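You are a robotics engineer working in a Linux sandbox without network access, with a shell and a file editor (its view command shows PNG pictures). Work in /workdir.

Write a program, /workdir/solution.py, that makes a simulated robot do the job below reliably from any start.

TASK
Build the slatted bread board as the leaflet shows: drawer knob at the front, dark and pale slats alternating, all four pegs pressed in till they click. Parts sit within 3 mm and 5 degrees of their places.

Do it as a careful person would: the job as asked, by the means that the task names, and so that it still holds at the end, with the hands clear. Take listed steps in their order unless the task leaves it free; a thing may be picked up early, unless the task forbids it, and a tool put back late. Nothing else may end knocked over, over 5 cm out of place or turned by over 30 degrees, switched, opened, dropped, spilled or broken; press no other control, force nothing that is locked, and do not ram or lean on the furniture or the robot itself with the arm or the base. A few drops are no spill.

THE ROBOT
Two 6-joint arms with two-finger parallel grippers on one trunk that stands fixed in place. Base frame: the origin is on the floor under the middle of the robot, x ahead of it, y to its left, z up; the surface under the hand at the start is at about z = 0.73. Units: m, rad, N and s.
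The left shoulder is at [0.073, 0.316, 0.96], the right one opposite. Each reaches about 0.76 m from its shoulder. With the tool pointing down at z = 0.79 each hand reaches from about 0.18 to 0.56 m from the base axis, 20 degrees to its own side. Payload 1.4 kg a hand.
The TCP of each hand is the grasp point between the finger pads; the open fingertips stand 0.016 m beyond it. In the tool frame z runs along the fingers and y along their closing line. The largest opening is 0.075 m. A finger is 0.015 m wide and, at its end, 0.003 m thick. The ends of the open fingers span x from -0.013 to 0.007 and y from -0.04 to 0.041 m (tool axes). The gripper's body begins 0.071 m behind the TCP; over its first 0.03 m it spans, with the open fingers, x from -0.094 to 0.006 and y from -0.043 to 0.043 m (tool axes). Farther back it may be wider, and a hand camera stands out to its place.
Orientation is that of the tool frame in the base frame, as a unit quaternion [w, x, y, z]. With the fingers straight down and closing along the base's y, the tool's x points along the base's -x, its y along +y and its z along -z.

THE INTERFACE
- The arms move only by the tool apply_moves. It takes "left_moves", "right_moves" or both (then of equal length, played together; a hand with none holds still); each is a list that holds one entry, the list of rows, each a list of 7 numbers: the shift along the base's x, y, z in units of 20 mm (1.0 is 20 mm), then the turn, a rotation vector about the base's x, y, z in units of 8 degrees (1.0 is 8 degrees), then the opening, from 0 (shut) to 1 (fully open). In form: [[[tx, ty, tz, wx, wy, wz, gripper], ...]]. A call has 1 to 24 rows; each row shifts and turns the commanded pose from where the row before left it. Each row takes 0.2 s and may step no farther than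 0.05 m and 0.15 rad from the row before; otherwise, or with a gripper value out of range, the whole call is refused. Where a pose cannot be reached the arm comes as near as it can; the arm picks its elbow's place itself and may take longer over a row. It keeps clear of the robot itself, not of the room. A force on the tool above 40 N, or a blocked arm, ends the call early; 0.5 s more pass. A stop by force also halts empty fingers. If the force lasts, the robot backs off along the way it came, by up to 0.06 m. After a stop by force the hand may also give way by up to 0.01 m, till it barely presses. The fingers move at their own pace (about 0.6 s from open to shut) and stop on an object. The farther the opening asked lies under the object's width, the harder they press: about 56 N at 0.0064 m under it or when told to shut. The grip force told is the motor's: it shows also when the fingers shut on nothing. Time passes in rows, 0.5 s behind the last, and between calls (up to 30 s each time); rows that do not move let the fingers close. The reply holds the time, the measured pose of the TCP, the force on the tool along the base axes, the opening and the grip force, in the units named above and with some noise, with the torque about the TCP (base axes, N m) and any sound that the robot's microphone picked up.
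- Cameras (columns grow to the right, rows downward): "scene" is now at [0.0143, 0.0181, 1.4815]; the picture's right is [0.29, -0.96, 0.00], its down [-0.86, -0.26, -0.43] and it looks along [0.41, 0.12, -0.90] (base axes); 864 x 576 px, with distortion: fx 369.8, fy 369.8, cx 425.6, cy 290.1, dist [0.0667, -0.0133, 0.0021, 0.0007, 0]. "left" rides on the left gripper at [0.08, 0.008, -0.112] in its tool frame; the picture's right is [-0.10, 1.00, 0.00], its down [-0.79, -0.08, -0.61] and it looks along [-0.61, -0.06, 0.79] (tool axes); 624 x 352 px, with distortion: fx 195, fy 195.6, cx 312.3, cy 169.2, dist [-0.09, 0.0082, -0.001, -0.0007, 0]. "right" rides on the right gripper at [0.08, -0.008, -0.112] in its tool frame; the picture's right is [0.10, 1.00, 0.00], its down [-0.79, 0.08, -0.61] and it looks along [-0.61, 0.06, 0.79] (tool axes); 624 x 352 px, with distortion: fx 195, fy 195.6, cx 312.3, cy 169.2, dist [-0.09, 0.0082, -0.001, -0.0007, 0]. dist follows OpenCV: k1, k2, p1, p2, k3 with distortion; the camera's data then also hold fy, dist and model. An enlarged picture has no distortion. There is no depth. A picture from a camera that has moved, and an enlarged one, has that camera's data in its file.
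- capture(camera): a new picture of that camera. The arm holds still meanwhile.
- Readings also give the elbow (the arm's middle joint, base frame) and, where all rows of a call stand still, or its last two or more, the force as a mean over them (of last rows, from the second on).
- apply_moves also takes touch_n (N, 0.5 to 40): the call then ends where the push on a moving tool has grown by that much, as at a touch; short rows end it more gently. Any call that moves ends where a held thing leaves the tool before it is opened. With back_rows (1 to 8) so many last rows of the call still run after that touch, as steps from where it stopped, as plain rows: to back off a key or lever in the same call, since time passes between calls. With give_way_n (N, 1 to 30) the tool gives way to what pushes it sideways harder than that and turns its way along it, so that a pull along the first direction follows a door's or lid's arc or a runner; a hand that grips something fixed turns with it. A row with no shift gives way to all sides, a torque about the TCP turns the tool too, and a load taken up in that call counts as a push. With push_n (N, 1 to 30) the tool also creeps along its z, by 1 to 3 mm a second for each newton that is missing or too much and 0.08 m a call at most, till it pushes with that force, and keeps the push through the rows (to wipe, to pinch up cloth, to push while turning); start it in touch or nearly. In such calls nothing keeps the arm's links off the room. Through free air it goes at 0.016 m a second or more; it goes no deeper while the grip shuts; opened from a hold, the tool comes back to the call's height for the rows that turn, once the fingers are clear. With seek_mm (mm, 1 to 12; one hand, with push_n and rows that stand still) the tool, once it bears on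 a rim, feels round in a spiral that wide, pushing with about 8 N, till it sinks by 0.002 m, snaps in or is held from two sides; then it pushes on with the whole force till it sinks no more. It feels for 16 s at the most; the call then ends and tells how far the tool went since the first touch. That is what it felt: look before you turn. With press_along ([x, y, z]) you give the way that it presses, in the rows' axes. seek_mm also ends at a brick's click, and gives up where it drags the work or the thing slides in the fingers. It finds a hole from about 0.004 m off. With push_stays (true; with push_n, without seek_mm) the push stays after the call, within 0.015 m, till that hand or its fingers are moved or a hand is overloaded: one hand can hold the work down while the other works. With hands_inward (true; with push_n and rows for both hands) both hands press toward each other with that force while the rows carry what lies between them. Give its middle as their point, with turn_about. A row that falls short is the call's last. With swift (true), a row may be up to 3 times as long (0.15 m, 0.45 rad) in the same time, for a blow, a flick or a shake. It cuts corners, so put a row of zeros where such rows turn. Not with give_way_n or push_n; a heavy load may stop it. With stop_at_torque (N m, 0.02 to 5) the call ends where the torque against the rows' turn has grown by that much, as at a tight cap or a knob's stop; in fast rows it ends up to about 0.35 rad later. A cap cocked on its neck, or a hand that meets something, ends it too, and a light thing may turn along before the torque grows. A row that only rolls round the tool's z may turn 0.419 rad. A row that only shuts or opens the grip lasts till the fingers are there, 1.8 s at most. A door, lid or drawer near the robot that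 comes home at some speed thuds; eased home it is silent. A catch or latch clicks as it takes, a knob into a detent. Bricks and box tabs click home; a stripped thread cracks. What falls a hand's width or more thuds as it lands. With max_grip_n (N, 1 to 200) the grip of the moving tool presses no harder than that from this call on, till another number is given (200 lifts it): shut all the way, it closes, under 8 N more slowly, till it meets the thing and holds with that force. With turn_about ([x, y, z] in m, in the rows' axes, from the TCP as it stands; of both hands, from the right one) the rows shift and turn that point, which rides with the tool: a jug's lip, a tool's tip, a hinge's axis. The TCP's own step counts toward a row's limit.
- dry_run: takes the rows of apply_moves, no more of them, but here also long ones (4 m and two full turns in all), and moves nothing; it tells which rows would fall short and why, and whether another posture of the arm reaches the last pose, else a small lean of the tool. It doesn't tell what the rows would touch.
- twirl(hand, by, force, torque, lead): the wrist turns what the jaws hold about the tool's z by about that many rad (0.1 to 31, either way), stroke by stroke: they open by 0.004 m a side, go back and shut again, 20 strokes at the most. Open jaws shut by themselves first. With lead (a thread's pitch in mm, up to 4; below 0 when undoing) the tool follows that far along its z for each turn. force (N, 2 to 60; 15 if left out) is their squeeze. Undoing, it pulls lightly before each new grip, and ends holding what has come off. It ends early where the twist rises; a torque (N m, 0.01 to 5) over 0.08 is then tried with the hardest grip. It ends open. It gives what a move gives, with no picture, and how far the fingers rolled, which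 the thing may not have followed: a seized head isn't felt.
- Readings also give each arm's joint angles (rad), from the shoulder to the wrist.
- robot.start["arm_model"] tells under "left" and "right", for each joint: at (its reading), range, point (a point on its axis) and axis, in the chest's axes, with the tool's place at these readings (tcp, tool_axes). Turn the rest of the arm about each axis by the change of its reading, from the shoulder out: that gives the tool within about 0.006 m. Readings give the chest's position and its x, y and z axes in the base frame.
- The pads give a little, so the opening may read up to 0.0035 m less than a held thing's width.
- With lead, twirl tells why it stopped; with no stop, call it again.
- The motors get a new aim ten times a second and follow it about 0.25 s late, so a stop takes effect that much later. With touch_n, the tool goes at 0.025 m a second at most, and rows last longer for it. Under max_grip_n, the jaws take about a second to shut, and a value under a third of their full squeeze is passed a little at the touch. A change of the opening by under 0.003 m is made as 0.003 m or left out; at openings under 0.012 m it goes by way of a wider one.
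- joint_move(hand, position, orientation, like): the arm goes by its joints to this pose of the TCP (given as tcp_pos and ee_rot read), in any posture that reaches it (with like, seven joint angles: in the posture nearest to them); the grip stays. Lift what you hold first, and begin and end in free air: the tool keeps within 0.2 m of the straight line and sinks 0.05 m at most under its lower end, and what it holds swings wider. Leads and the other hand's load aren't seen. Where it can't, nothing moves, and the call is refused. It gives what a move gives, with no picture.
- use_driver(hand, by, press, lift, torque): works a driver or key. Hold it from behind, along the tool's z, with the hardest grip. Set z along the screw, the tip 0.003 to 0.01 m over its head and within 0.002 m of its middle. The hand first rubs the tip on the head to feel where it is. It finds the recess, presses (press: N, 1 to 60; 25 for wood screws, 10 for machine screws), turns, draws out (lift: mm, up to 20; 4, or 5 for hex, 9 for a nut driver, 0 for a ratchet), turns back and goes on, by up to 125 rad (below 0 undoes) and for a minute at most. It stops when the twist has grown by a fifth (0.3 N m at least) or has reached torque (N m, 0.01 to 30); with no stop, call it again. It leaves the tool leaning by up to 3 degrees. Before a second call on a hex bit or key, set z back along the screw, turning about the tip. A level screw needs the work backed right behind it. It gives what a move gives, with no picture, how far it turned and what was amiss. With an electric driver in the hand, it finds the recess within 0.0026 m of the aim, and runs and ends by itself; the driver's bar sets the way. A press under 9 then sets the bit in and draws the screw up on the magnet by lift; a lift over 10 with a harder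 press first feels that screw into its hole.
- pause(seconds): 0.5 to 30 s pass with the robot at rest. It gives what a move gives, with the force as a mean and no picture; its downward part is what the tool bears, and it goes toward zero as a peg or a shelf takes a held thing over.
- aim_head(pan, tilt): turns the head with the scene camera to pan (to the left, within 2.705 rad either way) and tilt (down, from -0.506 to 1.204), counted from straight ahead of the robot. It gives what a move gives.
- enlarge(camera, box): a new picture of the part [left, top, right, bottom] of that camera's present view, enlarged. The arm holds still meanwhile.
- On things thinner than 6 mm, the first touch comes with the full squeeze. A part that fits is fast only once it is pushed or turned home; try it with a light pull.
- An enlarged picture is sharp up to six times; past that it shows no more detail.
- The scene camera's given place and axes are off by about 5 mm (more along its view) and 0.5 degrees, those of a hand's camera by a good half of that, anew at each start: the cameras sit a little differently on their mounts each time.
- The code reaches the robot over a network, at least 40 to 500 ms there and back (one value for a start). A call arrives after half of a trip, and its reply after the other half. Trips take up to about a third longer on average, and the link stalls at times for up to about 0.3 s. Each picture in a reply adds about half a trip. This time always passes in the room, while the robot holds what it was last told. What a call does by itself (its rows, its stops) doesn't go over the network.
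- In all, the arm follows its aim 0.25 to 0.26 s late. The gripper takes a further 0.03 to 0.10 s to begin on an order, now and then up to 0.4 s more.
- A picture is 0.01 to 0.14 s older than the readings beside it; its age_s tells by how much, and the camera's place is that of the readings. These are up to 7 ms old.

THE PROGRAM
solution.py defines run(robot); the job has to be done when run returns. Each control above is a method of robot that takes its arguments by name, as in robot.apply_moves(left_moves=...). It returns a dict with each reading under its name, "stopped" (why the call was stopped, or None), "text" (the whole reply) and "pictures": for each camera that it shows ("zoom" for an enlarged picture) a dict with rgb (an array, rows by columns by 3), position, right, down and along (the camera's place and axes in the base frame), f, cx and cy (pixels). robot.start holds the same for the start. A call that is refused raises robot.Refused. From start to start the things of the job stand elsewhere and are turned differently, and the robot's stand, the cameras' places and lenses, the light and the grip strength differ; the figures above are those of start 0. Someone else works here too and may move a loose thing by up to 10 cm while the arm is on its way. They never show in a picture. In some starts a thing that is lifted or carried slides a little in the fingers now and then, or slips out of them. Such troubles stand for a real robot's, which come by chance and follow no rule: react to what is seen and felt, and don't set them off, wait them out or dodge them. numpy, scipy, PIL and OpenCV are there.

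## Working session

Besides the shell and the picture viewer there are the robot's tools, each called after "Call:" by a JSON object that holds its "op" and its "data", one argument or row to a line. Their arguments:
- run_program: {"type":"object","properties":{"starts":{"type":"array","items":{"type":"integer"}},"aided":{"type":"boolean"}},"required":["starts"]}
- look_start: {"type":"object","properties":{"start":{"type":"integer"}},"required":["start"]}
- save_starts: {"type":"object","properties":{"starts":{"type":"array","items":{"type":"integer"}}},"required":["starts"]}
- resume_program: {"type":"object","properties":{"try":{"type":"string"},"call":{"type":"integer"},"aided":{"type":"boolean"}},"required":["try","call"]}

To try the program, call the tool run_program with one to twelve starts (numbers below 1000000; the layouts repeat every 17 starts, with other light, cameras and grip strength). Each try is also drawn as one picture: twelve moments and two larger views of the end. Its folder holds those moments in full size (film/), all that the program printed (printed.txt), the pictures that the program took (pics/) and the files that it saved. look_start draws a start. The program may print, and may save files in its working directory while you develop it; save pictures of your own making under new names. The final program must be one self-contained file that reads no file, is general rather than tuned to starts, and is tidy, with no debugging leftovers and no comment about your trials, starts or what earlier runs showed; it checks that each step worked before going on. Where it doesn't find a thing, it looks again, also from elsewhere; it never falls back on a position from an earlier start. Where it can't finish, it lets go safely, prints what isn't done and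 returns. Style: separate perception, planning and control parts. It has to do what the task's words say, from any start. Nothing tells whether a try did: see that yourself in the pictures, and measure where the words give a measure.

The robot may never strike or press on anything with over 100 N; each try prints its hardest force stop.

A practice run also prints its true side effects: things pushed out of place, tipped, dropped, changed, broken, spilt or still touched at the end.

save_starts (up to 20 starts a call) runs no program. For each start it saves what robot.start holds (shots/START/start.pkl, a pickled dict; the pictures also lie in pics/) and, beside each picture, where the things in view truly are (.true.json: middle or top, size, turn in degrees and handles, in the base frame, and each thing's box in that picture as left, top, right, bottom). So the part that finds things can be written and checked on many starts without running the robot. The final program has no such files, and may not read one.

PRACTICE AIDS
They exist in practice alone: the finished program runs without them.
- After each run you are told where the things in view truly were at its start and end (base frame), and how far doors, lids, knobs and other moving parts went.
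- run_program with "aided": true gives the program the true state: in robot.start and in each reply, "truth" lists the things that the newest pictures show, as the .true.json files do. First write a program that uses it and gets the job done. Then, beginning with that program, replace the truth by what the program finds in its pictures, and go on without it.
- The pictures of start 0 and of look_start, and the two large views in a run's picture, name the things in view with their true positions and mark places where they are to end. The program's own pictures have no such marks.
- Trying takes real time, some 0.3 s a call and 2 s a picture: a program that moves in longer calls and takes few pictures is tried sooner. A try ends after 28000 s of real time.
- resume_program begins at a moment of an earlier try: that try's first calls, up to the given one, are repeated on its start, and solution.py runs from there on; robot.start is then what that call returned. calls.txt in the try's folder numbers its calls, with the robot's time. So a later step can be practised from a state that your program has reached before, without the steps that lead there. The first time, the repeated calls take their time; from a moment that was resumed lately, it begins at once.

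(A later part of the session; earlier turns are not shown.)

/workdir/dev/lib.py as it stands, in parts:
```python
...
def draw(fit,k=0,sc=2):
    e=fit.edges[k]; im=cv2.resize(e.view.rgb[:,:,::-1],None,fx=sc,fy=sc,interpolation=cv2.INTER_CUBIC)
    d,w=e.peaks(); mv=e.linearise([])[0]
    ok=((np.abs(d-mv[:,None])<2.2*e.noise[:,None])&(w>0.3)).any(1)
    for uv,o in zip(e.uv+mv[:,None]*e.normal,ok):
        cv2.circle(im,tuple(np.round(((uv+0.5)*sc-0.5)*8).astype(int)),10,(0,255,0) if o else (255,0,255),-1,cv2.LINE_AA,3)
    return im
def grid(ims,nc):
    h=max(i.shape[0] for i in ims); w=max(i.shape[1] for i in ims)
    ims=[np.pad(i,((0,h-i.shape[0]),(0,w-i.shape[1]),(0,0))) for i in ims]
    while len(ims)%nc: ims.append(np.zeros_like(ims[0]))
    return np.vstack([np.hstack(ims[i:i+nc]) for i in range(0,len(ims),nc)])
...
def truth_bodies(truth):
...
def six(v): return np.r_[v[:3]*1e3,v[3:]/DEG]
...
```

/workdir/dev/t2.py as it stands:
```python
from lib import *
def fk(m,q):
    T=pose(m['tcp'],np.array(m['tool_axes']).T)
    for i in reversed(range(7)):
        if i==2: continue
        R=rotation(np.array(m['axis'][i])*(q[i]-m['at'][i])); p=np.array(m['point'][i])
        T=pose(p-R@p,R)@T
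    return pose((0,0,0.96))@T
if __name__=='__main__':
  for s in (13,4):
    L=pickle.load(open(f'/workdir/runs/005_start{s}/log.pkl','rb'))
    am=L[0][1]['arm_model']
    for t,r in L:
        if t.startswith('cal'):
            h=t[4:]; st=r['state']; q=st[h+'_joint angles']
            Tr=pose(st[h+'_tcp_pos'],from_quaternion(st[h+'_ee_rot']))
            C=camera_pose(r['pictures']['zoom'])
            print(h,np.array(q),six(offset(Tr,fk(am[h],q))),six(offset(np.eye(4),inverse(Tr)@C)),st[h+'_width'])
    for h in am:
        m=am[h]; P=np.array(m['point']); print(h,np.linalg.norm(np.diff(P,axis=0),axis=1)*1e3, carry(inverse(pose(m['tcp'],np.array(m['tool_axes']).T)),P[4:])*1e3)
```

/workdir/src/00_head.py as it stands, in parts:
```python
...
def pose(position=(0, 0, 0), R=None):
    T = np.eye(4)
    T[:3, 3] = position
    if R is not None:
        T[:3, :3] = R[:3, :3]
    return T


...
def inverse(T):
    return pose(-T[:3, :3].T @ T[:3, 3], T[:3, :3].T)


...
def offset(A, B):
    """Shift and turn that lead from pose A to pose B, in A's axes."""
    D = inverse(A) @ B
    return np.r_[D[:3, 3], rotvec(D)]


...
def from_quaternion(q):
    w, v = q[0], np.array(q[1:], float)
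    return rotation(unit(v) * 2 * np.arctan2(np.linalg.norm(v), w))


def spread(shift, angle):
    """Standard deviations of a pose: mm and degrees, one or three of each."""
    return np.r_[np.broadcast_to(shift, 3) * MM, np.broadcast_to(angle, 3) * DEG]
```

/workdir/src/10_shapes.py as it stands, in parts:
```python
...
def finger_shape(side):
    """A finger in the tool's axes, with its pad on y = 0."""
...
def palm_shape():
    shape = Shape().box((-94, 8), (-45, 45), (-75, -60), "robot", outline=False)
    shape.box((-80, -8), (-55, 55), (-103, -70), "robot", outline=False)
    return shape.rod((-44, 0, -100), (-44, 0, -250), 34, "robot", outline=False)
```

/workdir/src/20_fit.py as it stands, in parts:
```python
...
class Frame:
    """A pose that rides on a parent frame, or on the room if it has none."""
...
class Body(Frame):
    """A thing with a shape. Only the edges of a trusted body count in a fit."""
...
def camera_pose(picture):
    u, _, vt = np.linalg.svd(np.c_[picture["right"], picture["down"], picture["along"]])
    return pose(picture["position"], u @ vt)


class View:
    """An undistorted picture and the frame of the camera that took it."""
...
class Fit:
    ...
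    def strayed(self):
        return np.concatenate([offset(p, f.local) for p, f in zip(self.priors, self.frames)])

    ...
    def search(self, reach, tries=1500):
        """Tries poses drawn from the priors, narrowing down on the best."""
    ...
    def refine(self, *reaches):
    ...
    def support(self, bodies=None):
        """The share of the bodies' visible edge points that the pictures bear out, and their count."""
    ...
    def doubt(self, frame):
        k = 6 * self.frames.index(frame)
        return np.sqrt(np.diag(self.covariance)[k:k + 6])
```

```bash
cd /workdir/dev; cat t4.py; cat > t7.py <<'EOF'
from lib import *
from t2 import fk
res={}
for s in sys.argv[1:]:
    L=pickle.load(open(f'/workdir/runs/005_start{s}/log.pkl','rb'))
    tiles=[r['pictures']['zoom'] for t,r in L if t=='tile']
    B=truth_bodies(L[0][1]['truth'])
    M=pickle.load(open(f'/workdir/tmp/map{s}.pkl','rb'))
    cam=Frame(camera_pose(tiles[0])); views=[View(p,cam) for p in tiles]
    mats=[Body(k,T,trusted=False) for k,T in M if k=='mat']
    f=Fit(views,B+mats,{cam:spread(5,0.5)}).search(15*MM).refine(5*MM,3*MM)
    print('scene',six(f.strayed()),f.support())
    ims=[]; out=[]
    for t,r in L:
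        if not t.startswith('cal'): continue
        h=t[4:]; st=r['state']; q=st[h+'_joint angles']
        Tr=pose(st[h+'_tcp_pos'],from_quaternion(st[h+'_ee_rot']))
        p=r['pictures']['zoom']; C=camera_pose(p)
        hand=Frame(Tr); c=Frame(inverse(Tr)@C,hand); v=View(p,c)
        w=st[h+'_width']/2
        R=[Body('robot',pose((0,sd*w,0)),hand,finger_shape(sd),False) for sd in(-1,1)]+[Body('robot',np.eye(4),hand,palm_shape(),False)]
        t0=time.time()
        f=Fit([v],B+mats+R,{hand:spread(7,3)}).search(35*MM,3000).refine(8*MM,4*MM,1.9*MM)
        print(h,np.array(q),six(f.strayed()),np.round(f.support(),2),six(f.doubt(hand)),round(time.time()-t0,1))
        ims.append(draw(f,0,1)); out.append((h,q,Tr,c.local.copy(),hand.T,f.covariance))
    pickle.dump((L[0][1]['arm_model'],out),open(f'/workdir/tmp/cal{s}.pkl','wb'))
cv2.imwrite('/workdir/tmp/a.png',grid(ims,3))
EOF
python3 t7.py 4 10 11 13
```

```text
from lib import *
L=pickle.load(open('/workdir/runs/005_start11/log.pkl','rb'))
C=[r for t,r in L if t.startswith('cal')]
r=C[6]; st=r['state']; Tr=pose(st['right_tcp_pos'],from_quaternion(st['right_ee_rot'])); M=inverse(Tr)@camera_pose(r['pictures']['zoom'])
def ray(u): return M[:3,:3]@np.r_[(np.array(u)-[310.3,210.4])/186.5,1]
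def tri(a,b,sg):
    o1=M[:3,3]-[0,sg*0.03745,0]; o2=M[:3,3]-[0,sg*0.00585,0]
    t=np.linalg.lstsq(np.c_[ray(a),-ray(b)],o2-o1,rcond=None)[0]
    return (o1+t[0]*ray(a))*1e3
for n,a,b,sg in [('tip',(259.5,180),(300,183.5),-1),('k1',(240,199),(290,203),-1),('knee',(186,241),(251,246),-1),('ob',(161,277),(237,282),-1),('ib',(212,264),(285,269),-1),('far',(251,266),(293,269),-1),('slot',(224,248),(289.5,253),-1),
  ('tip',(358,189),(318.5,185.5),1),('k1',(372,209),(329,206),1),('ib',(399,273),(332,269),1),('ob',(438,276),(373,272),1),('knee',(430,263),(369,258),1),('slot',(391,259),(329,255),1)]:
    print(n,tri(a,b,sg))
scene [ 4.11  0.44 13.98 -0.23 -0.01 -0.37] (np.float64(0.7958681751106739), 2033)
left [0.17 0.48 0.   1.54 1.12 1.57 0.17] [-0.42 -1.54  2.29  2.05 -3.83 -2.  ] [  0.85 871.  ] [0.24 0.28 0.19 0.04 0.08 0.03] 0.3
left [ 0.38  0.65  0.    1.56  0.93  1.57 -0.66] [-2.3  -0.86  4.27 -1.03 -3.85 -2.17] [  0.89 267.  ] [0.38 0.3  0.48 0.1  0.21 0.06] 0.2
left [0.24 0.35 0.   2.02 0.32 1.85 0.52] [-1.39 -1.43 -4.57  3.11 -2.92 -2.44] [  0.71 554.  ] [0.2  0.27 0.2  0.08 0.1  0.03] 0.2
left [-0.58  0.52  0.    1.74  0.88  1.57  0.99] [-9.67  1.6   0.18  4.53 -0.92 -2.05] [  0.82 352.  ] [0.43 0.35 0.47 0.16 0.23 0.11] 0.1
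left [-0.38  0.33  0.    2.03  0.79  1.57 -1.77] [ 2.38  2.18 -0.69 -3.76 -0.67 -2.03] [  0.8 497. ] [0.89 0.25 0.52 0.13 0.16 0.13] 0.2
left [-0.17  0.53  0.    1.75  0.79  1.02 -0.2 ] [-0.76  3.64 -2.61  0.78 -3.87  0.13] [  0.77 672.  ] [0.16 0.23 0.21 0.05 0.08 0.06] 0.2
right [0.81 0.99 0.   0.61 1.53 1.57 0.81] [-2.3  -4.21  6.18  1.01  1.29  4.16] [  0.8 708. ] [0.34 0.33 0.24 0.04 0.11 0.03] 0.2
right [0.82 1.03 0.   0.57 1.52 1.57 0.7 ] [-0.93 -4.69  6.4   0.97  1.41  4.21] [  0.79 796.  ] [0.29 0.28 0.23 0.04 0.1  0.03] 0.2
right [0.85 0.43 0.   1.6  0.89 2.05 2.05] [-7.23  0.97  9.47  2.35 -0.48  2.88] [  0.9 476. ] [0.37 0.56 0.3  0.13 0.11 0.07] 0.2
right [0.84 0.43 0.   1.61 0.89 2.05 2.05] [-5.6   0.4   8.47  2.26 -0.48  2.68] [  0.91 472.  ] [0.38 0.57 0.29 0.13 0.12 0.07] 0.2
right [ 0.68  0.9   0.    0.83  1.53  1.06 -0.92] [ 0.13 -1.49 -3.26 -1.5  -3.49  1.27] [  0.23 429.  ] [0.58 0.71 1.1  0.29 0.22 0.12] 0.2
right [ 0.78  0.72  0.    1.47 -0.08  1.21  0.79] [  3.34 -12.18   1.04   1.22   1.26   3.98] [  0.76 410.  ] [0.46 0.46 0.3  0.11 0.1  0.12] 0.1
scene [ 1.   -6.6  -5.35  0.04  0.16  0.59] (np.float64(0.8502202643171806), 2270)
left [0.52 0.7  0.   1.19 1.25 1.57 0.52] [-0.24  8.81 -1.62 -1.73  2.5  -2.06] [  0.93 892.  ] [0.26 0.29 0.2  0.04 0.09 0.02] 0.3
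left [ 0.68  0.99  0.    0.96  1.2   1.57 -0.37] [ 9.22 10.12 -0.22  1.02  3.13 -2.  ] [  0.84 326.  ] [0.31 0.33 0.37 0.1  0.18 0.05] 0.2
left [0.59 0.59 0.   1.65 0.58 1.99 0.87] [ 0.62 10.13  5.62 -2.56  1.69 -0.35] [  0.85 602.  ] [0.19 0.24 0.16 0.06 0.11 0.03] 0.2
left [-0.17  0.35  0.    2.    0.79  1.57  1.4 ] [ 2.81  0.45 -0.52 -2.69  1.11 -2.19] [  0.91 387.  ] [0.55 0.32 0.47 0.16 0.23 0.12] 0.1
left [ 0.11  0.26  0.    2.12  0.77  1.57 -1.28] [ 3.69 -0.37 -0.05  2.48  0.35 -2.28] [  0.89 551.  ] [0.9  0.21 0.47 0.12 0.15 0.13] 0.2
left [0.22 0.5  0.   1.82 0.53 1.1  0.24] [ 1.61  5.92 -2.52 -0.89  2.52 -3.36] [  0.88 770.  ] [0.18 0.23 0.19 0.04 0.07 0.05] 0.2
right [0.63 0.88 0.   0.88 1.38 1.57 0.63] [-8.08 -6.5   6.13  1.43  0.67  2.45] [  0.91 872.  ] [0.29 0.24 0.21 0.04 0.1  0.03] 0.3
right [ 0.74  1.31  0.    0.28  1.47  1.57 -0.13] [ 4.36 -7.21  8.51  0.26  1.89  2.48] [  0.83 430.  ] [0.3  0.26 0.27 0.1  0.17 0.04] 0.2
right [0.69 0.66 0.   1.48 0.72 2.02 1.15] [-7.71 -5.76 11.81  1.69 -0.3   0.98] [  0.87 647.  ] [0.17 0.24 0.15 0.07 0.08 0.05] 0.2
right [0.   0.26 0.   2.06 0.82 1.58 1.74] [-7.76  3.6   5.7   1.18 -0.84  2.16] [  0.83 669.  ] [0.18 0.31 0.22 0.11 0.1  0.05] 0.2
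right [ 0.27  0.27  0.    2.04  0.83  1.57 -0.95] [ 1.64  0.45  4.36 -1.57  1.04  2.44] [  0.85 628.  ] [0.31 0.29 0.31 0.11 0.11 0.06] 0.2
right [0.34 0.49 0.   1.79 0.51 1.14 0.55] [-5.72 -5.62  3.42  1.24  0.79  3.15] [  0.89 890.  ] [0.19 0.21 0.16 0.05 0.08 0.06] 0.3
scene [ 0.18  1.01  7.82  0.15 -0.12 -0.29] (np.float64(0.8265524625267666), 2335)
left [0.62 0.85 0.   0.93 1.36 1.57 0.62] [ 2.9  -8.41 -0.83  0.14 -3.35 -0.73] [  0.88 861.  ] [0.29 0.3  0.19 0.05 0.1  0.02] 0.3
left [ 0.76  1.32  0.    0.29  1.52  1.57 -0.29] [-5.15 -6.05 -0.26 -2.51 -2.   -0.65] [  0.84 393.  ] [0.28 0.28 0.25 0.09 0.14 0.05] 0.2
left [0.69 0.71 0.   1.43 0.71 2.02 0.97] [ 3.7  -9.57 -7.07  0.74 -2.4  -1.45] [  0.78 469.  ] [0.22 0.32 0.18 0.09 0.11 0.04] 0.2
left [0.   0.32 0.   2.03 0.78 1.57 1.57] [-0.66 -2.91 -3.41  3.04 -1.02 -0.69] [  0.81 428.  ] [0.3  0.33 0.25 0.14 0.19 0.08] 0.1
left [ 0.28  0.29  0.    2.08  0.78  1.57 -1.11] [ 0.44 -4.38 -3.38 -3.61  0.32 -0.87] [  0.88 585.  ] [0.6  0.24 0.29 0.11 0.14 0.08] 0.2
left [0.35 0.53 0.   1.76 0.49 1.14 0.39] [ 2.36 -5.96 -2.98 -0.88 -2.84  0.59] [  0.9 673. ] [0.18 0.2  0.16 0.05 0.09 0.06] 0.2
right [0.53 0.72 0.   1.17 1.25 1.57 0.52] [ 1.45  5.11 -1.48 -1.56 -2.58 -4.72] [  0.89 872.  ] [0.29 0.25 0.16 0.04 0.1  0.02] 0.3
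right [ 0.69  1.01  0.    0.92  1.21  1.57 -0.36] [-6.37  3.67  1.26  0.82 -2.56 -4.8 ] [  0.78 305.  ] [0.39 0.36 0.32 0.15 0.22 0.06] 0.2
right [0.61 0.6  0.   1.63 0.59 1.99 0.88] [ 4.06  4.47 -6.89 -1.86 -1.37 -3.91] [  0.86 525.  ] [0.18 0.27 0.18 0.08 0.1  0.04] 0.2
right [-0.15  0.34  0.    2.01  0.79  1.57  1.41] [ 0.76 -3.3  -5.37 -3.23  0.23 -4.48] [  0.78 645.  ] [0.2  0.3  0.19 0.11 0.12 0.05] 0.2
right [ 0.13  0.26  0.    2.12  0.78  1.57 -1.26] [-5.25  1.39 -3.74  3.08 -1.13 -4.34] [  0.86 635.  ] [0.27 0.27 0.17 0.1  0.11 0.06] 0.3
right [0.24 0.49 0.   1.82 0.53 1.11 0.26] [ 1.32  2.13 -3.74 -0.76 -2.62 -6.29] [  0.82 783.  ] [0.2  0.17 0.15 0.04 0.09 0.06] 0.3
scene [-1.91 -3.36  1.41 -0.55  0.13  0.29] (np.float64(0.8213675213675213), 2340)
left [0.61 0.85 0.   0.94 1.35 1.56 0.61] [ 0.07 -5.91 -6.33 -0.4  -2.64  0.56] [   0.91 1016.  ] [0.25 0.29 0.22 0.04 0.08 0.03] 0.4
left [ 0.75  1.3   0.    0.35  1.49  1.57 -0.29] [-4.44 -3.23 -5.51 -1.89 -1.13  0.7 ] [  0.88 248.  ] [0.49 0.36 0.56 0.1  0.26 0.08] 0.2
left [0.69 0.71 0.   1.44 0.71 2.01 0.97] [  2.4   -4.66 -10.75   0.56  -2.58   0.49] [  0.79 723.  ] [0.17 0.3  0.16 0.06 0.09 0.02] 0.2
left [-0.    0.32  0.    2.03  0.78  1.58  1.57] [ -2.09  -0.99 -10.64   1.75  -1.5    0.63] [  0.89 439.  ] [0.34 0.24 0.69 0.16 0.19 0.09] 0.1
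left [ 0.28  0.29  0.    2.07  0.78  1.57 -1.11] [-1.97 -2.63 -9.98 -2.16  0.37  0.5 ] [  0.89 568.  ] [0.95 0.19 0.67 0.13 0.14 0.12] 0.2
left [0.35 0.53 0.   1.77 0.49 1.14 0.38] [ 0.08 -2.78 -7.29 -0.95 -2.23  1.47] [  0.82 791.  ] [0.18 0.25 0.19 0.04 0.07 0.05] 0.3
right [0.54 0.73 0.   1.15 1.26 1.56 0.54] [ 0.92  8.11 -3.23 -3.38 -3.16  0.2 ] [  0.89 945.  ] [0.25 0.29 0.23 0.04 0.09 0.03] 0.3
right [ 0.7   1.03  0.    0.87  1.24  1.57 -0.35] [-6.88  8.55  0.06  0.05 -3.98  0.39] [  0.84 231.  ] [0.57 0.4  0.69 0.17 0.23 0.1 ] 0.2
right [0.62 0.61 0.   1.61 0.61 1.99 0.89] [ 2.83  5.88 -9.44 -3.7  -1.62  1.3 ] [  0.85 690.  ] [0.15 0.24 0.17 0.06 0.07 0.03] 0.3
right [-0.13  0.33  0.    2.02  0.79  1.58  1.44] [-3.27  0.63 -6.04 -4.97  0.76  0.02] [  0.79 667.  ] [0.19 0.26 0.32 0.09 0.09 0.05] 0.2
right [ 0.15  0.26  0.    2.11  0.77  1.57 -1.24] [-1.8  -1.02 -1.03 -0.06 -5.7  -0.35] [  0.44 581.  ] [0.36 0.38 0.71 0.18 0.13 0.11] 0.2
right [0.25 0.5  0.   1.81 0.53 1.11 0.27] [ 0.11  5.23 -7.65 -2.3  -3.94 -2.16] [  0.8 821. ] [0.18 0.26 0.2  0.05 0.08 0.06] 0.3
```

```bash
cd /workdir/dev; cat > t8.py <<'EOF'
from lib import *
from t2 import fk
J=[0,1,3,4,5,6]
def jac(m,q,mount):
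    C=fk(m,q)@mount; cols=[]
    for j in J:
        q2=np.array(q,float); q2[j]+=1e-5; cols.append(offset(C,fk(m,q2)@mount)/1e-5)
    return np.array(cols).T
def adj(T):
    R=T[:3,:3]; p=T[:3,3]; px=np.array([[0,-p[2],p[1]],[p[2],0,-p[0]],[-p[1],p[0],0]])
    return np.block([[R,px@R],[np.zeros((3,3)),R]])
for s in (4,10,11,13):
    am,out=pickle.load(open(f'/workdir/tmp/cal{s}.pkl','rb'))
    for h in ('left','right'):
        rows=[o for o in out if o[0]==h]
        if (s,h) in((4,'right'),(13,'right')): rows=rows[:4]+rows[5:]
        A=[];y=[];W=[]
        for _,q,Tr,mount,Th,cov in rows:
            Jq=jac(am[h],q,np.eye(4))
            A.append(np.c_[Jq,adj(mount)]); y.append(offset(Tr,Th))
            W.append(np.linalg.inv(cov*4+np.diag(spread(0.4,0.03)**2)))
        sig=np.r_[[2*DEG]*6,spread(3,0.3)]
        N=np.diag(sig**-2.)+sum(a.T@w@a for a,w in zip(A,W)); g=sum(a.T@w@b for a,w,b in zip(A,W,y))
        x=np.linalg.solve(N,g)
        print(s,h,'joints',x[:6]/DEG,'mount',six(x[6:]))
        for a,b,r in zip(A,y,rows):
            print('   res',six(b-a@x),'as joints',np.linalg.solve(a[:,:6],b-a[:,6:]@x[6:])/DEG)
EOF
python3 t8.py
```

```text
4 left joints [-0.39  0.89 -0.06 -2.53 -0.92  2.16] mount [ -2.05   2.25 -10.17  -1.46   0.42   0.28]Traceback (most recent call last):
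  File "/workdir/dev/t8.py", line 27, in <module>
    print('   res',six(b-a@x),'as joints',np.linalg.solve(a[:,:6],b-a[:,6:]@x[6:])/DEG)
                                          ~~~~~~~~~~~~~~~^^^^^^^^^^^^^^^^^^^^^^^^^
    r = gufunc(a, b, signature=signature)
    raise LinAlgError("Singular matrix")
numpy.linalg.LinAlgError: Singular matrix
```

```bash
cd /workdir/dev; sed -i 's/1e-5/1e-3/g' t8.py; python3 t8.py
```

```text
4 left joints [-0.69 -2.15  3.93 -5.28 -1.23  1.22] mount [ 1.09  2.24 -2.61 -0.14 -0.15 -0.16]
   res [ 4.47 -1.11  0.41  0.   -0.48 -0.08] as joints [-0.39 -3.51  5.97 -6.44 -1.15  1.6 ]
   res [ 0.34 -3.44  3.98 -0.09 -0.21 -0.25] as joints [-0.38 -2.47  5.4  -6.66 -1.29  1.78]
   res [ 0.46 -1.75 -1.03  0.48 -0.49  0.36] as joints [-0.39 -2.58  4.56 -6.1  -1.27  0.94]
   res [-6.86  4.11  1.03  0.7   0.09 -0.11] as joints [-2.1  -2.44  4.66 -6.26 -1.7  -0.09]
   res [ 2.39  1.8  -1.01 -0.31 -0.03 -0.1 ] as joints [-1.09 -2.07  3.54 -5.27 -1.32  0.91]
   res [ 1.52  1.5  -0.25  0.06 -0.24  0.15] as joints [-0.97 -2.44  4.59 -5.74 -1.36  0.87]
4 right joints [-0.76  1.28 -0.18  1.06 -0.21  3.29] mount [ 0.07  3.91 -0.66  0.26  0.29  0.27]
   res [ 0.68 -0.67  0.3  -0.03 -0.65  0.06] as joints [-0.61 -0.43  3.02 -0.9   0.24  3.51]
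   res [ 1.13 -0.9   0.48  0.1  -0.66  0.12] as joints [-0.6  -0.9   4.   -1.39  0.29  3.58]
   res [-1.38  3.25  1.83  0.69  0.21 -0.11] as joints [-1.44  2.09 -1.6   1.9  -0.85  2.71]
   res [ 0.31  2.64  0.87  0.6   0.22 -0.32] as joints [-1.15  2.13 -1.66  1.98 -0.76  2.77]
   res [ 2.48  0.23  0.55 -0.06 -0.04 -0.48] as joints [-0.5   1.15  0.36  0.52  0.    2.98]
10 left joints [-1.21  2.14 -2.93  3.66 -0.29  0.65] mount [ 0.63 -1.61 -2.49 -0.03  0.21  0.13]
   res [-2.29 -0.63 -1.39 -0.32 -0.07 -0.17] as joints [-1.18  2.8  -4.38  4.53  0.03  0.84]
   res [-2.54  3.46 -1.95 -0.04  0.62 -0.11] as joints [-1.4   4.05 -6.87  6.25 -0.03  0.57]
   res [ 0.09  1.83 -0.25  0.11 -0.16  0.21] as joints [-1.29  1.68 -2.17  3.11 -0.26  0.26]
   res [ 6.   -1.52  0.77  0.32  0.39 -0.31] as joints [-0.36  2.1  -2.6   3.11 -0.73  1.81]
   res [-4.36 -1.31  1.87 -0.1  -0.13 -0.4 ] as joints [-0.41  2.29 -2.66  3.1  -0.39  1.84]
   res [ 1.14 -2.51 -0.33 -0.1   0.62 -0.36] as joints [-0.9   2.29 -3.55  4.67 -0.26  1.02]
10 right joints [-1.08  1.51 -1.5   1.8   0.36  1.25] mount [ 1.06 -0.05  4.02 -0.3   0.07  0.05]
   res [-1.85  0.2  -1.05  0.19 -0.29  0.11] as joints [-1.09  1.92 -2.53  2.31  0.68  1.36]
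   res [-0.44 -0.18  0.29  0.18  0.33  0.15] as joints [ -1.04   9.78 -18.25  10.58   0.58   1.44]
   res [-0.21 -1.54  0.53 -0.36 -0.25 -0.42] as joints [-1.15  0.96 -0.37  0.7   0.42  0.55]
   res [ 2.04  0.05  0.59 -0.44  0.11 -0.16] as joints [-0.73  1.32 -1.07  1.12  0.32  1.44]
   res [-1.64  0.45  0.74 -0.19 -0.02  0.1 ] as joints [-0.86  1.83 -1.74  1.87  0.23  1.57]
   res [ 1.82  0.74 -0.44  0.1   0.42  0.22] as joints [-0.95  1.48 -1.63  2.35  0.28  1.42]
11 left joints [ 0.78 -0.91  2.15 -3.34  1.53  1.46] mount [-5.14  2.2  -6.47 -0.    0.28  0.25]
   res [ 4.18  1.47  1.37  0.53 -0.71 -0.09] as joints [ 0.91 -3.65  7.23 -6.58  1.5   1.68]
   res [ 1.47 -1.28  3.73 -0.08 -0.36  0.  ] as joints [  0.86 -17.66  37.03 -21.85   1.5    1.54]
   res [ 1.44  0.2  -0.54  0.   -0.02  0.22] as joints [ 0.95 -1.07  2.47 -3.45  1.59  1.41]
   res [-3.22  3.88 -1.38  1.3   0.54 -0.03] as joints [-0.09 -2.8   4.52 -5.13  0.97  0.62]
   res [-1.57 -1.52 -0.02 -0.67 -0.06 -0.22] as joints [ 1.28 -1.52  2.95 -4.16  1.77  2.18]
   res [-0.03 -0.49 -0.62  0.05 -0.82  0.48] as joints [ 0.9  -1.65  3.17 -4.55  1.83  1.46]
11 right joints [ 0.46 -1.07  2.75 -3.93 -0.47 -4.08] mount [ 2.69  5.05 -5.58 -0.17 -0.07 -0.28]
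   res [ 4.09 -0.79  0.78 -0.24 -0.68  0.01] as joints [ 0.69 -2.92  5.94 -5.98 -0.33 -3.84]
   res [ 1.7   1.68  4.05  0.25 -0.11 -0.07] as joints [ 0.65 -1.93  5.28 -5.79 -0.26 -3.96]
   res [ 1.34  0.04  0.08  0.04 -0.24 -0.17] as joints [ 0.68 -1.16  3.13 -4.26 -0.18 -4.07]
   res [-2.37 -3.99 -2.24 -1.14  0.31  0.24] as joints [-0.32 -2.87  4.75 -5.22 -0.96 -4.63]
   res [-0.78  1.87 -1.94  0.88  0.19  0.39] as joints [ 0.94 -2.16  3.69 -4.56 -0.02 -3.21]
   res [ 0.41  0.26 -0.09  0.08 -0.83 -0.63] as joints [ 0.63 -1.85  3.91 -5.27 -0.12 -4.14]
13 left joints [ 0.62 -0.25  1.18 -2.08  1.48 -0.13] mount [ -3.52   5.48 -10.25  -0.65  -0.01   0.07]
   res [ 1.96 -0.1   1.36  0.13 -0.21 -0.25] as joints [ 0.75 -1.16  3.09 -3.31  1.5   0.26]
   res [-0.16 -0.52  3.34 -0.18  0.2  -0.1 ] as joints [ 0.74 -0.13  1.76 -2.63  1.71  0.1 ]
   res [ 1.28  1.37  0.12  0.21 -0.12  0.25] as joints [ 0.65 -0.74  2.26 -2.91  1.47 -0.45]
   res [-2.28  3.46 -2.55  0.58  0.64 -0.17] as joints [-0.13 -1.63  2.55 -2.65  0.84 -0.71]
   res [-3.19 -1.57 -0.17 -0.51  0.2  -0.3 ] as joints [ 1.47 -0.51  1.53 -2.54  1.88  1.02]
   res [-0.77 -0.68  0.66 -0.1  -0.37  0.29] as joints [ 0.8  -0.33  1.31 -2.54  1.78 -0.09]
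13 right joints [-0.36 -2.75  5.28 -5.71 -1.   -0.14] mount [ 6.26  6.65 -6.03 -0.39  0.72  0.39]
   res [ 5.16 -1.93  1.81 -0.06 -0.62  0.13] as joints [-0.14 -4.89  9.21 -8.07 -0.73  0.21]
   res [ 0.06  2.37  6.67  0.74 -0.34  0.3 ] as joints [ 0.06 -3.7   8.55 -8.6  -0.41  0.57]
   res [ 3.   -0.85 -0.35 -0.15 -0.26 -0.04] as joints [-0.07 -3.29  6.53 -6.61 -0.8  -0.  ]
   res [-3.22 -3.55 -1.69 -0.84  0.5  -0.08] as joints [-1.32 -4.09  6.8  -6.66 -1.61 -1.19]
   res [-2.43 -1.89  2.07  0.21 -0.97 -0.78] as joints [-0.34 -2.81  5.86 -7.23 -0.53 -0.47]
```

```bash
cd /workdir/dev; cat > t8.py <<'EOF'
from lib import *
from t2 import fk
J=[0,1,3,4,5,6]
def jac(m,q,mount):
    C=fk(m,q)@mount; cols=[]
    for j in J:
        q2=np.array(q,float); q2[j]+=1e-3; cols.append(offset(C,fk(m,q2)@mount)/1e-3)
    return np.array(cols).T
def adj(T):
    R=T[:3,:3]; p=T[:3,3]; px=np.array([[0,-p[2],p[1]],[p[2],0,-p[0]],[-p[1],p[0],0]])
    return np.block([[R,px@R],[np.zeros((3,3)),R]])
def feats(name,am,h,q,Tr,mount):
    Jq=jac(am[h],q,np.eye(4)); q=np.array(q)[J]
    F=[Jq,adj(mount)]; S=[[2*DEG]*6,spread(3,0.3)]
    if 'w' in name: F.append(adj(inverse(Tr))[:,:3]); S.append([15*MM]*3)
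    if 'W' in name: F.append(adj(inverse(Tr)@pose((0.35,0,0.8)))[:,3:]); S.append([0.7*DEG]*3)
    if 't' in name: F.append(np.eye(6)[:,:3]); S.append([10*MM]*3)
    if 'r' in name: F.append(np.eye(6)[:,3:]); S.append([2*DEG]*3)
    if 's' in name: F.append(Jq*(q-[0.3,0.6,1.5,1,1.57,0.3])); S.append([0.5*DEG]*6)
    if 'g' in name:
        r=np.hypot(Tr[0,3]-0.06,Tr[1,3]-(0.3 if h=='left' else -0.3))-0.35
        F.append(Jq[:,1:3]*r); S.append([4*DEG]*2)
    return np.hstack(F),np.concatenate(S)
for name in sys.argv[1:]:
  R=[];LL=0
  for s in (4,10,11,13):
    am,out=pickle.load(open(f'/workdir/tmp/cal{s}.pkl','rb'))
    for h in ('left','right'):
        rows=[o for o in out if o[0]==h]
        if (s,h) in((4,'right'),(13,'right')): rows=rows[:4]+rows[5:]
        A=[];y=[];W=[]
        for _,q,Tr,mount,Th,cov in rows:
            a,sig=feats(name,am,h,q,Tr,mount)
            A.append(a); y.append(offset(Tr,Th))
            W.append(np.linalg.inv(cov*4+np.diag(spread(0.4,0.03)**2)))
        N=np.diag(sig**-2.)+sum(a.T@w@a for a,w in zip(A,W)); g=sum(a.T@w@b for a,w,b in zip(A,W,y))
        x=np.linalg.solve(N,g)
        LL+=sum((b-a@x)@w@(b-a@x) for a,w,b in zip(A,W,y))+(x**2/sig**2).sum()+np.linalg.slogdet(N*np.outer(sig,sig))[1]
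        if name==sys.argv[-1]: print(s,h,'joints',x[:6]/DEG,'mount',six(x[6:12]),x[12:]*1e3)
        for a,b,r in zip(A,y,rows):
            R.append(six(b-a@x))
            if name==sys.argv[-1]: print('   res',R[-1])
  print(name,np.std(R,0),LL)
EOF
python3 t8.py - w t r s g wW wt wr wtr ws wg wWtrsg w
```

```text
- [2.56 1.95 1.78 0.44 0.41 0.27] 3052.9793040164395
4 left joints [-0.51  0.26  0.35 -4.24 -1.4   1.27] mount [ 1.52 -1.88 -0.12 -0.29 -0.03 -0.1 ] [-13.08   2.18   4.37]
   res [ 1.   -0.58  0.26 -0.07 -0.22 -0.18]
   res [ 0.58  0.28  1.89 -0.03  0.16 -0.35]
   res [ 0.68 -0.05 -0.52  0.3  -0.31  0.32]
   res [-0.68  1.36  0.32  0.61  0.18 -0.21]
   res [-4.72 -0.37 -0.18 -0.05  0.28 -0.19]
   res [-0.09  0.09 -0.01  0.   -0.02  0.01]
4 right joints [-0.39  1.66  0.39  0.26 -0.8   3.63] mount [ 0.54 -0.41 -0.54 -0.23  0.01  0.08] [ 6.   -4.47  7.82]
   res [ 1.56  0.07  0.92 -0.03 -0.66  0.08]
   res [ 1.87  0.24  1.    0.16 -0.64  0.13]
   res [-1.27  0.58  0.35  0.12  0.13 -0.07]
   res [ 0.4  -0.07 -0.57  0.03  0.14 -0.28]
   res [ 2.24 -0.15  1.26  0.14 -0.32 -0.71]
10 left joints [-0.49  0.96  0.65  1.71 -0.25  1.39] mount [ 0.21 -2.05 -3.92 -0.2   0.28  0.16] [13.15  0.55  6.68]
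   res [ 1.24  0.34 -0.38 -0.02 -0.28 -0.12]
   res [-1.02 -0.08  0.21 -0.11  0.37 -0.07]
   res [ 0.8   1.43 -0.47  0.14 -0.22  0.17]
   res [-0.39  0.29  1.33  0.83  0.52 -0.27]
   res [-3.62 -0.84  2.24 -0.47 -0.12 -0.35]
   res [-0.05 -0.7  -0.03 -0.04  0.06 -0.01]
10 right joints [-0.73  1.17 -0.56  1.65  0.4   1.59] mount [ 1.07 -0.03  2.76 -0.45  0.17  0.16] [ 5.9  -0.28  0.9 ]
   res [-0.27 -0.36 -0.11  0.05 -0.48  0.1 ]
   res [1.39 0.93 1.38 0.37 0.03 0.14]
   res [-0.   -2.12  0.19 -0.41 -0.27 -0.29]
   res [-0.14 -1.13  0.73 -0.71  0.36 -0.17]
   res [-1.61  1.09  1.2   0.29 -0.17  0.08]
   res [ 1.78  0.42 -0.44  0.04  0.05 -0.03]
11 left joints [-0.32  0.38  0.17 -3.33  1.54  0.38] mount [-4.21  1.19 -4.56  0.22  0.14  0.21] [-12.96  -3.69   2.69]
   res [ 1.9   1.04 -0.35  0.04 -0.39 -0.12]
   res [-1.2   0.46  0.67  0.02  0.03 -0.03]
   res [ 0.98 -0.28 -0.27 -0.05  0.09  0.32]
   res [-0.7   0.35 -0.42  0.53  0.33 -0.06]
   res [-1.09 -0.37  0.85 -0.18 -0.01 -0.26]
   res [ 0.27 -0.64 -0.67 -0.09  0.05  0.01]
11 right joints [-0.58  0.56  0.31 -3.55 -0.5  -5.14] mount [ 2.32  3.07 -3.79  0.09 -0.06 -0.25] [-12.18   3.93   3.77]
   res [ 1.66 -1.29 -0.14 -0.   -0.59  0.02]
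   res [ 0.74  0.11  1.67  0.13  0.04 -0.06]
   res [ 0.93 -0.76  0.39 -0.17 -0.29 -0.2 ]
   res [ 0.12 -1.01 -0.94 -0.73  0.09  0.24]
   res [-1.76  1.65 -0.25  0.48  0.09  0.4 ]
   res [ 0.69 -0.04 -0.08  0.02 -0.23 -0.29]
13 left joints [-0.36  1.33 -0.42 -2.32  1.6  -1.07] mount [-2.41  4.7  -8.52 -0.39 -0.15 -0.02] [-10.82  -4.56   6.2 ]
   res [ 0.87  0.32 -0.22 -0.08 -0.19 -0.24]
   res [-1.33  0.58  0.28 -0.12  0.15 -0.09]
   res [ 1.05  1.41  0.23  0.42 -0.15  0.25]
   res [-0.98  0.01 -0.85  0.17  0.49 -0.15]
   res [-2.04 -0.65  1.77 -0.36 -0.06 -0.28]
   res [-0.22 -0.29  0.34 -0.05  0.11  0.05]
13 right joints [-1.14  0.86 -0.41 -4.55 -1.27 -1.08] mount [ 1.2   0.66 -2.96 -0.15  0.26  0.15] [-20.05   0.81   6.6 ]
   res [-0.39 -0.24 -0.51  0.12 -0.16  0.21]
   res [-1.61  1.36  0.93  0.15  0.43  0.36]
   res [ 0.85 -1.54  0.04 -0.25 -0.13 -0.24]
   res [ 0.04 -0.53  1.09 -0.43  0.17 -0.01]
   res [ 0.07  0.11  0.41  0.02 -0.06 -0.19]
w [1.39 0.81 0.77 0.3  0.28 0.22] 1367.450689394779
t [2.57 1.96 1.77 0.44 0.41 0.27] 3064.311614256506
r [2.56 1.95 1.78 0.44 0.42 0.27] 3097.2516002947186
s [1.62 1.05 0.96 0.3  0.36 0.29] 1808.2968122126922
g [2.45 1.51 1.33 0.28 0.4  0.26] 2621.478773554754
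wW [0.85 0.54 0.59 0.14 0.2  0.14] 1068.0755495277003
wt [1.39 0.82 0.77 0.3  0.28 0.22] 1403.0071899359243
wr [1.4  0.81 0.77 0.3  0.28 0.22] 1415.5351287051599
wtr [1.39 0.82 0.77 0.3  0.28 0.22] 1450.4300118974425
ws [0.95 0.6  0.51 0.19 0.23 0.18] 1235.2975182555163
wg [1.13 0.53 0.78 0.2  0.27 0.21] 1290.1629208376849
wWtrsg [0.63 0.5  0.38 0.11 0.13 0.1 ] 1140.893053309075
4 left joints [-0.51  0.26  0.35 -4.24 -1.4   1.27] mount [ 1.52 -1.88 -0.12 -0.29 -0.03 -0.1 ] [-13.08   2.18   4.37]
   res [ 1.   -0.58  0.26 -0.07 -0.22 -0.18]
   res [ 0.58  0.28  1.89 -0.03  0.16 -0.35]
   res [ 0.68 -0.05 -0.52  0.3  -0.31  0.32]
   res [-0.68  1.36  0.32  0.61  0.18 -0.21]
   res [-4.72 -0.37 -0.18 -0.05  0.28 -0.19]
   res [-0.09  0.09 -0.01  0.   -0.02  0.01]
4 right joints [-0.39  1.66  0.39  0.26 -0.8   3.63] mount [ 0.54 -0.41 -0.54 -0.23  0.01  0.08] [ 6.   -4.47  7.82]
   res [ 1.56  0.07  0.92 -0.03 -0.66  0.08]
   res [ 1.87  0.24  1.    0.16 -0.64  0.13]
   res [-1.27  0.58  0.35  0.12  0.13 -0.07]
   res [ 0.4  -0.07 -0.57  0.03  0.14 -0.28]
   res [ 2.24 -0.15  1.26  0.14 -0.32 -0.71]
10 left joints [-0.49  0.96  0.65  1.71 -0.25  1.39] mount [ 0.21 -2.05 -3.92 -0.2   0.28  0.16] [13.15  0.55  6.68]
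   res [ 1.24  0.34 -0.38 -0.02 -0.28 -0.12]
   res [-1.02 -0.08  0.21 -0.11  0.37 -0.07]
   res [ 0.8   1.43 -0.47  0.14 -0.22  0.17]
   res [-0.39  0.29  1.33  0.83  0.52 -0.27]
   res [-3.62 -0.84  2.24 -0.47 -0.12 -0.35]
   res [-0.05 -0.7  -0.03 -0.04  0.06 -0.01]
10 right joints [-0.73  1.17 -0.56  1.65  0.4   1.59] mount [ 1.07 -0.03  2.76 -0.45  0.17  0.16] [ 5.9  -0.28  0.9 ]
   res [-0.27 -0.36 -0.11  0.05 -0.48  0.1 ]
   res [1.39 0.93 1.38 0.37 0.03 0.14]
   res [-0.   -2.12  0.19 -0.41 -0.27 -0.29]
   res [-0.14 -1.13  0.73 -0.71  0.36 -0.17]
   res [-1.61  1.09  1.2   0.29 -0.17  0.08]
   res [ 1.78  0.42 -0.44  0.04  0.05 -0.03]
11 left joints [-0.32  0.38  0.17 -3.33  1.54  0.38] mount [-4.21  1.19 -4.56  0.22  0.14  0.21] [-12.96  -3.69   2.69]
   res [ 1.9   1.04 -0.35  0.04 -0.39 -0.12]
   res [-1.2   0.46  0.67  0.02  0.03 -0.03]
   res [ 0.98 -0.28 -0.27 -0.05  0.09  0.32]
   res [-0.7   0.35 -0.42  0.53  0.33 -0.06]
   res [-1.09 -0.37  0.85 -0.18 -0.01 -0.26]
   res [ 0.27 -0.64 -0.67 -0.09  0.05  0.01]
11 right joints [-0.58  0.56  0.31 -3.55 -0.5  -5.14] mount [ 2.32  3.07 -3.79  0.09 -0.06 -0.25] [-12.18   3.93   3.77]
   res [ 1.66 -1.29 -0.14 -0.   -0.59  0.02]
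   res [ 0.74  0.11  1.67  0.13  0.04 -0.06]
   res [ 0.93 -0.76  0.39 -0.17 -0.29 -0.2 ]
   res [ 0.12 -1.01 -0.94 -0.73  0.09  0.24]
   res [-1.76  1.65 -0.25  0.48  0.09  0.4 ]
   res [ 0.69 -0.04 -0.08  0.02 -0.23 -0.29]
13 left joints [-0.36  1.33 -0.42 -2.32  1.6  -1.07] mount [-2.41  4.7  -8.52 -0.39 -0.15 -0.02] [-10.82  -4.56   6.2 ]
   res [ 0.87  0.32 -0.22 -0.08 -0.19 -0.24]
   res [-1.33  0.58  0.28 -0.12  0.15 -0.09]
   res [ 1.05  1.41  0.23  0.42 -0.15  0.25]
   res [-0.98  0.01 -0.85  0.17  0.49 -0.15]
   res [-2.04 -0.65  1.77 -0.36 -0.06 -0.28]
   res [-0.22 -0.29  0.34 -0.05  0.11  0.05]
13 right joints [-1.14  0.86 -0.41 -4.55 -1.27 -1.08] mount [ 1.2   0.66 -2.96 -0.15  0.26  0.15] [-20.05   0.81   6.6 ]
   res [-0.39 -0.24 -0.51  0.12 -0.16  0.21]
   res [-1.61  1.36  0.93  0.15  0.43  0.36]
   res [ 0.85 -1.54  0.04 -0.25 -0.13 -0.24]
   res [ 0.04 -0.53  1.09 -0.43  0.17 -0.01]
   res [ 0.07  0.11  0.41  0.02 -0.06 -0.19]
w [1.39 0.81 0.77 0.3  0.28 0.22] 1367.450689394779
```

```bash
cd /workdir/dev; cat > t9.py <<'EOF'
from lib import *
L=pickle.load(open('/workdir/runs/006_start2/log.pkl','rb'))
ims=[r['pictures']['zoom']['rgb'][:,:,::-1] for t,r in L if t in('pre','held')]
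p=[r['pictures']['zoom'] for t,r in L if t in('pre','held')][0]
print({k:v for k,v in p.items() if k!='rgb'})
print({k:v for k,v in L[0][1].items() if k not in('pictures','truth','arm_model','text')})
print({k:v for k,v in L[0][1]['pictures']['right'].items() if k!='rgb'})
cv2.imwrite('/workdir/tmp/a.png',grid(ims,2))
EOF
python3 t9.py
```

```text
{'position': array([ 0.27, -0.15,  0.93]), 'right': array([-0.1 ,  0.99,  0.  ]), 'down': array([0.78, 0.08, 0.62]), 'along': array([ 0.61,  0.07, -0.79]), 'f': 186.5, 'cx': 310.3, 'cy': 210.4, 'age_s': 0.104}
{'stopped': None, 'time_s': 0.0, 'left_tcp_pos': [0.3265, 0.5241, 0.9492], 'left_ee_rot': [0.0, -0.002, 1.0, 0.005], 'left_wrist_force': [-0.9, 0.0, 1.0], 'left_torque': [0.05, -0.01, -0.03], 'left_width': 0.075, 'left_finger_force': 0.0, 'left_joint angles': [-0.621, 0.428, 0.0, 1.428, 1.281, 1.58, -0.618], 'left_elbow': [0.1649, 0.3751, 1.2002], 'right_tcp_pos': [0.301, -0.1445, 0.9827], 'right_ee_rot': [0.0, -0.001, 1.0, 0.003], 'right_wrist_force': [0.2, 0.4, 0.0], 'right_torque': [0.02, 0.02, 0.0], 'right_width': 0.075, 'right_finger_force': 0.1, 'right_joint angles': [0.497, 0.199, 0.0, 1.595, 1.346, 1.567, 0.497], 'right_elbow': [0.1231, -0.2659, 1.2189], 'chest position': [-0.0, 0.0, 0.96], 'chest axes': [[1.0, -0.0002, 0.0], [0.0002, 1.0, 0.0], [0.0, 0.0, 1.0]], 'head pan, tilt': [-0.01, 1.112]}
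{'position': array([ 0.22, -0.15,  1.09]), 'right': array([-0.1 ,  1.  ,  0.01]), 'down': array([0.79, 0.07, 0.61]), 'along': array([ 0.61,  0.06, -0.79]), 'f': 195.0, 'cx': 312.3, 'cy': 169.2, 'fy': 195.6, 'dist': array([-0.09,  0.01, -0.  , -0.  ,  0.  ]), 'model': 'radial', 'age_s': 0.089}
```

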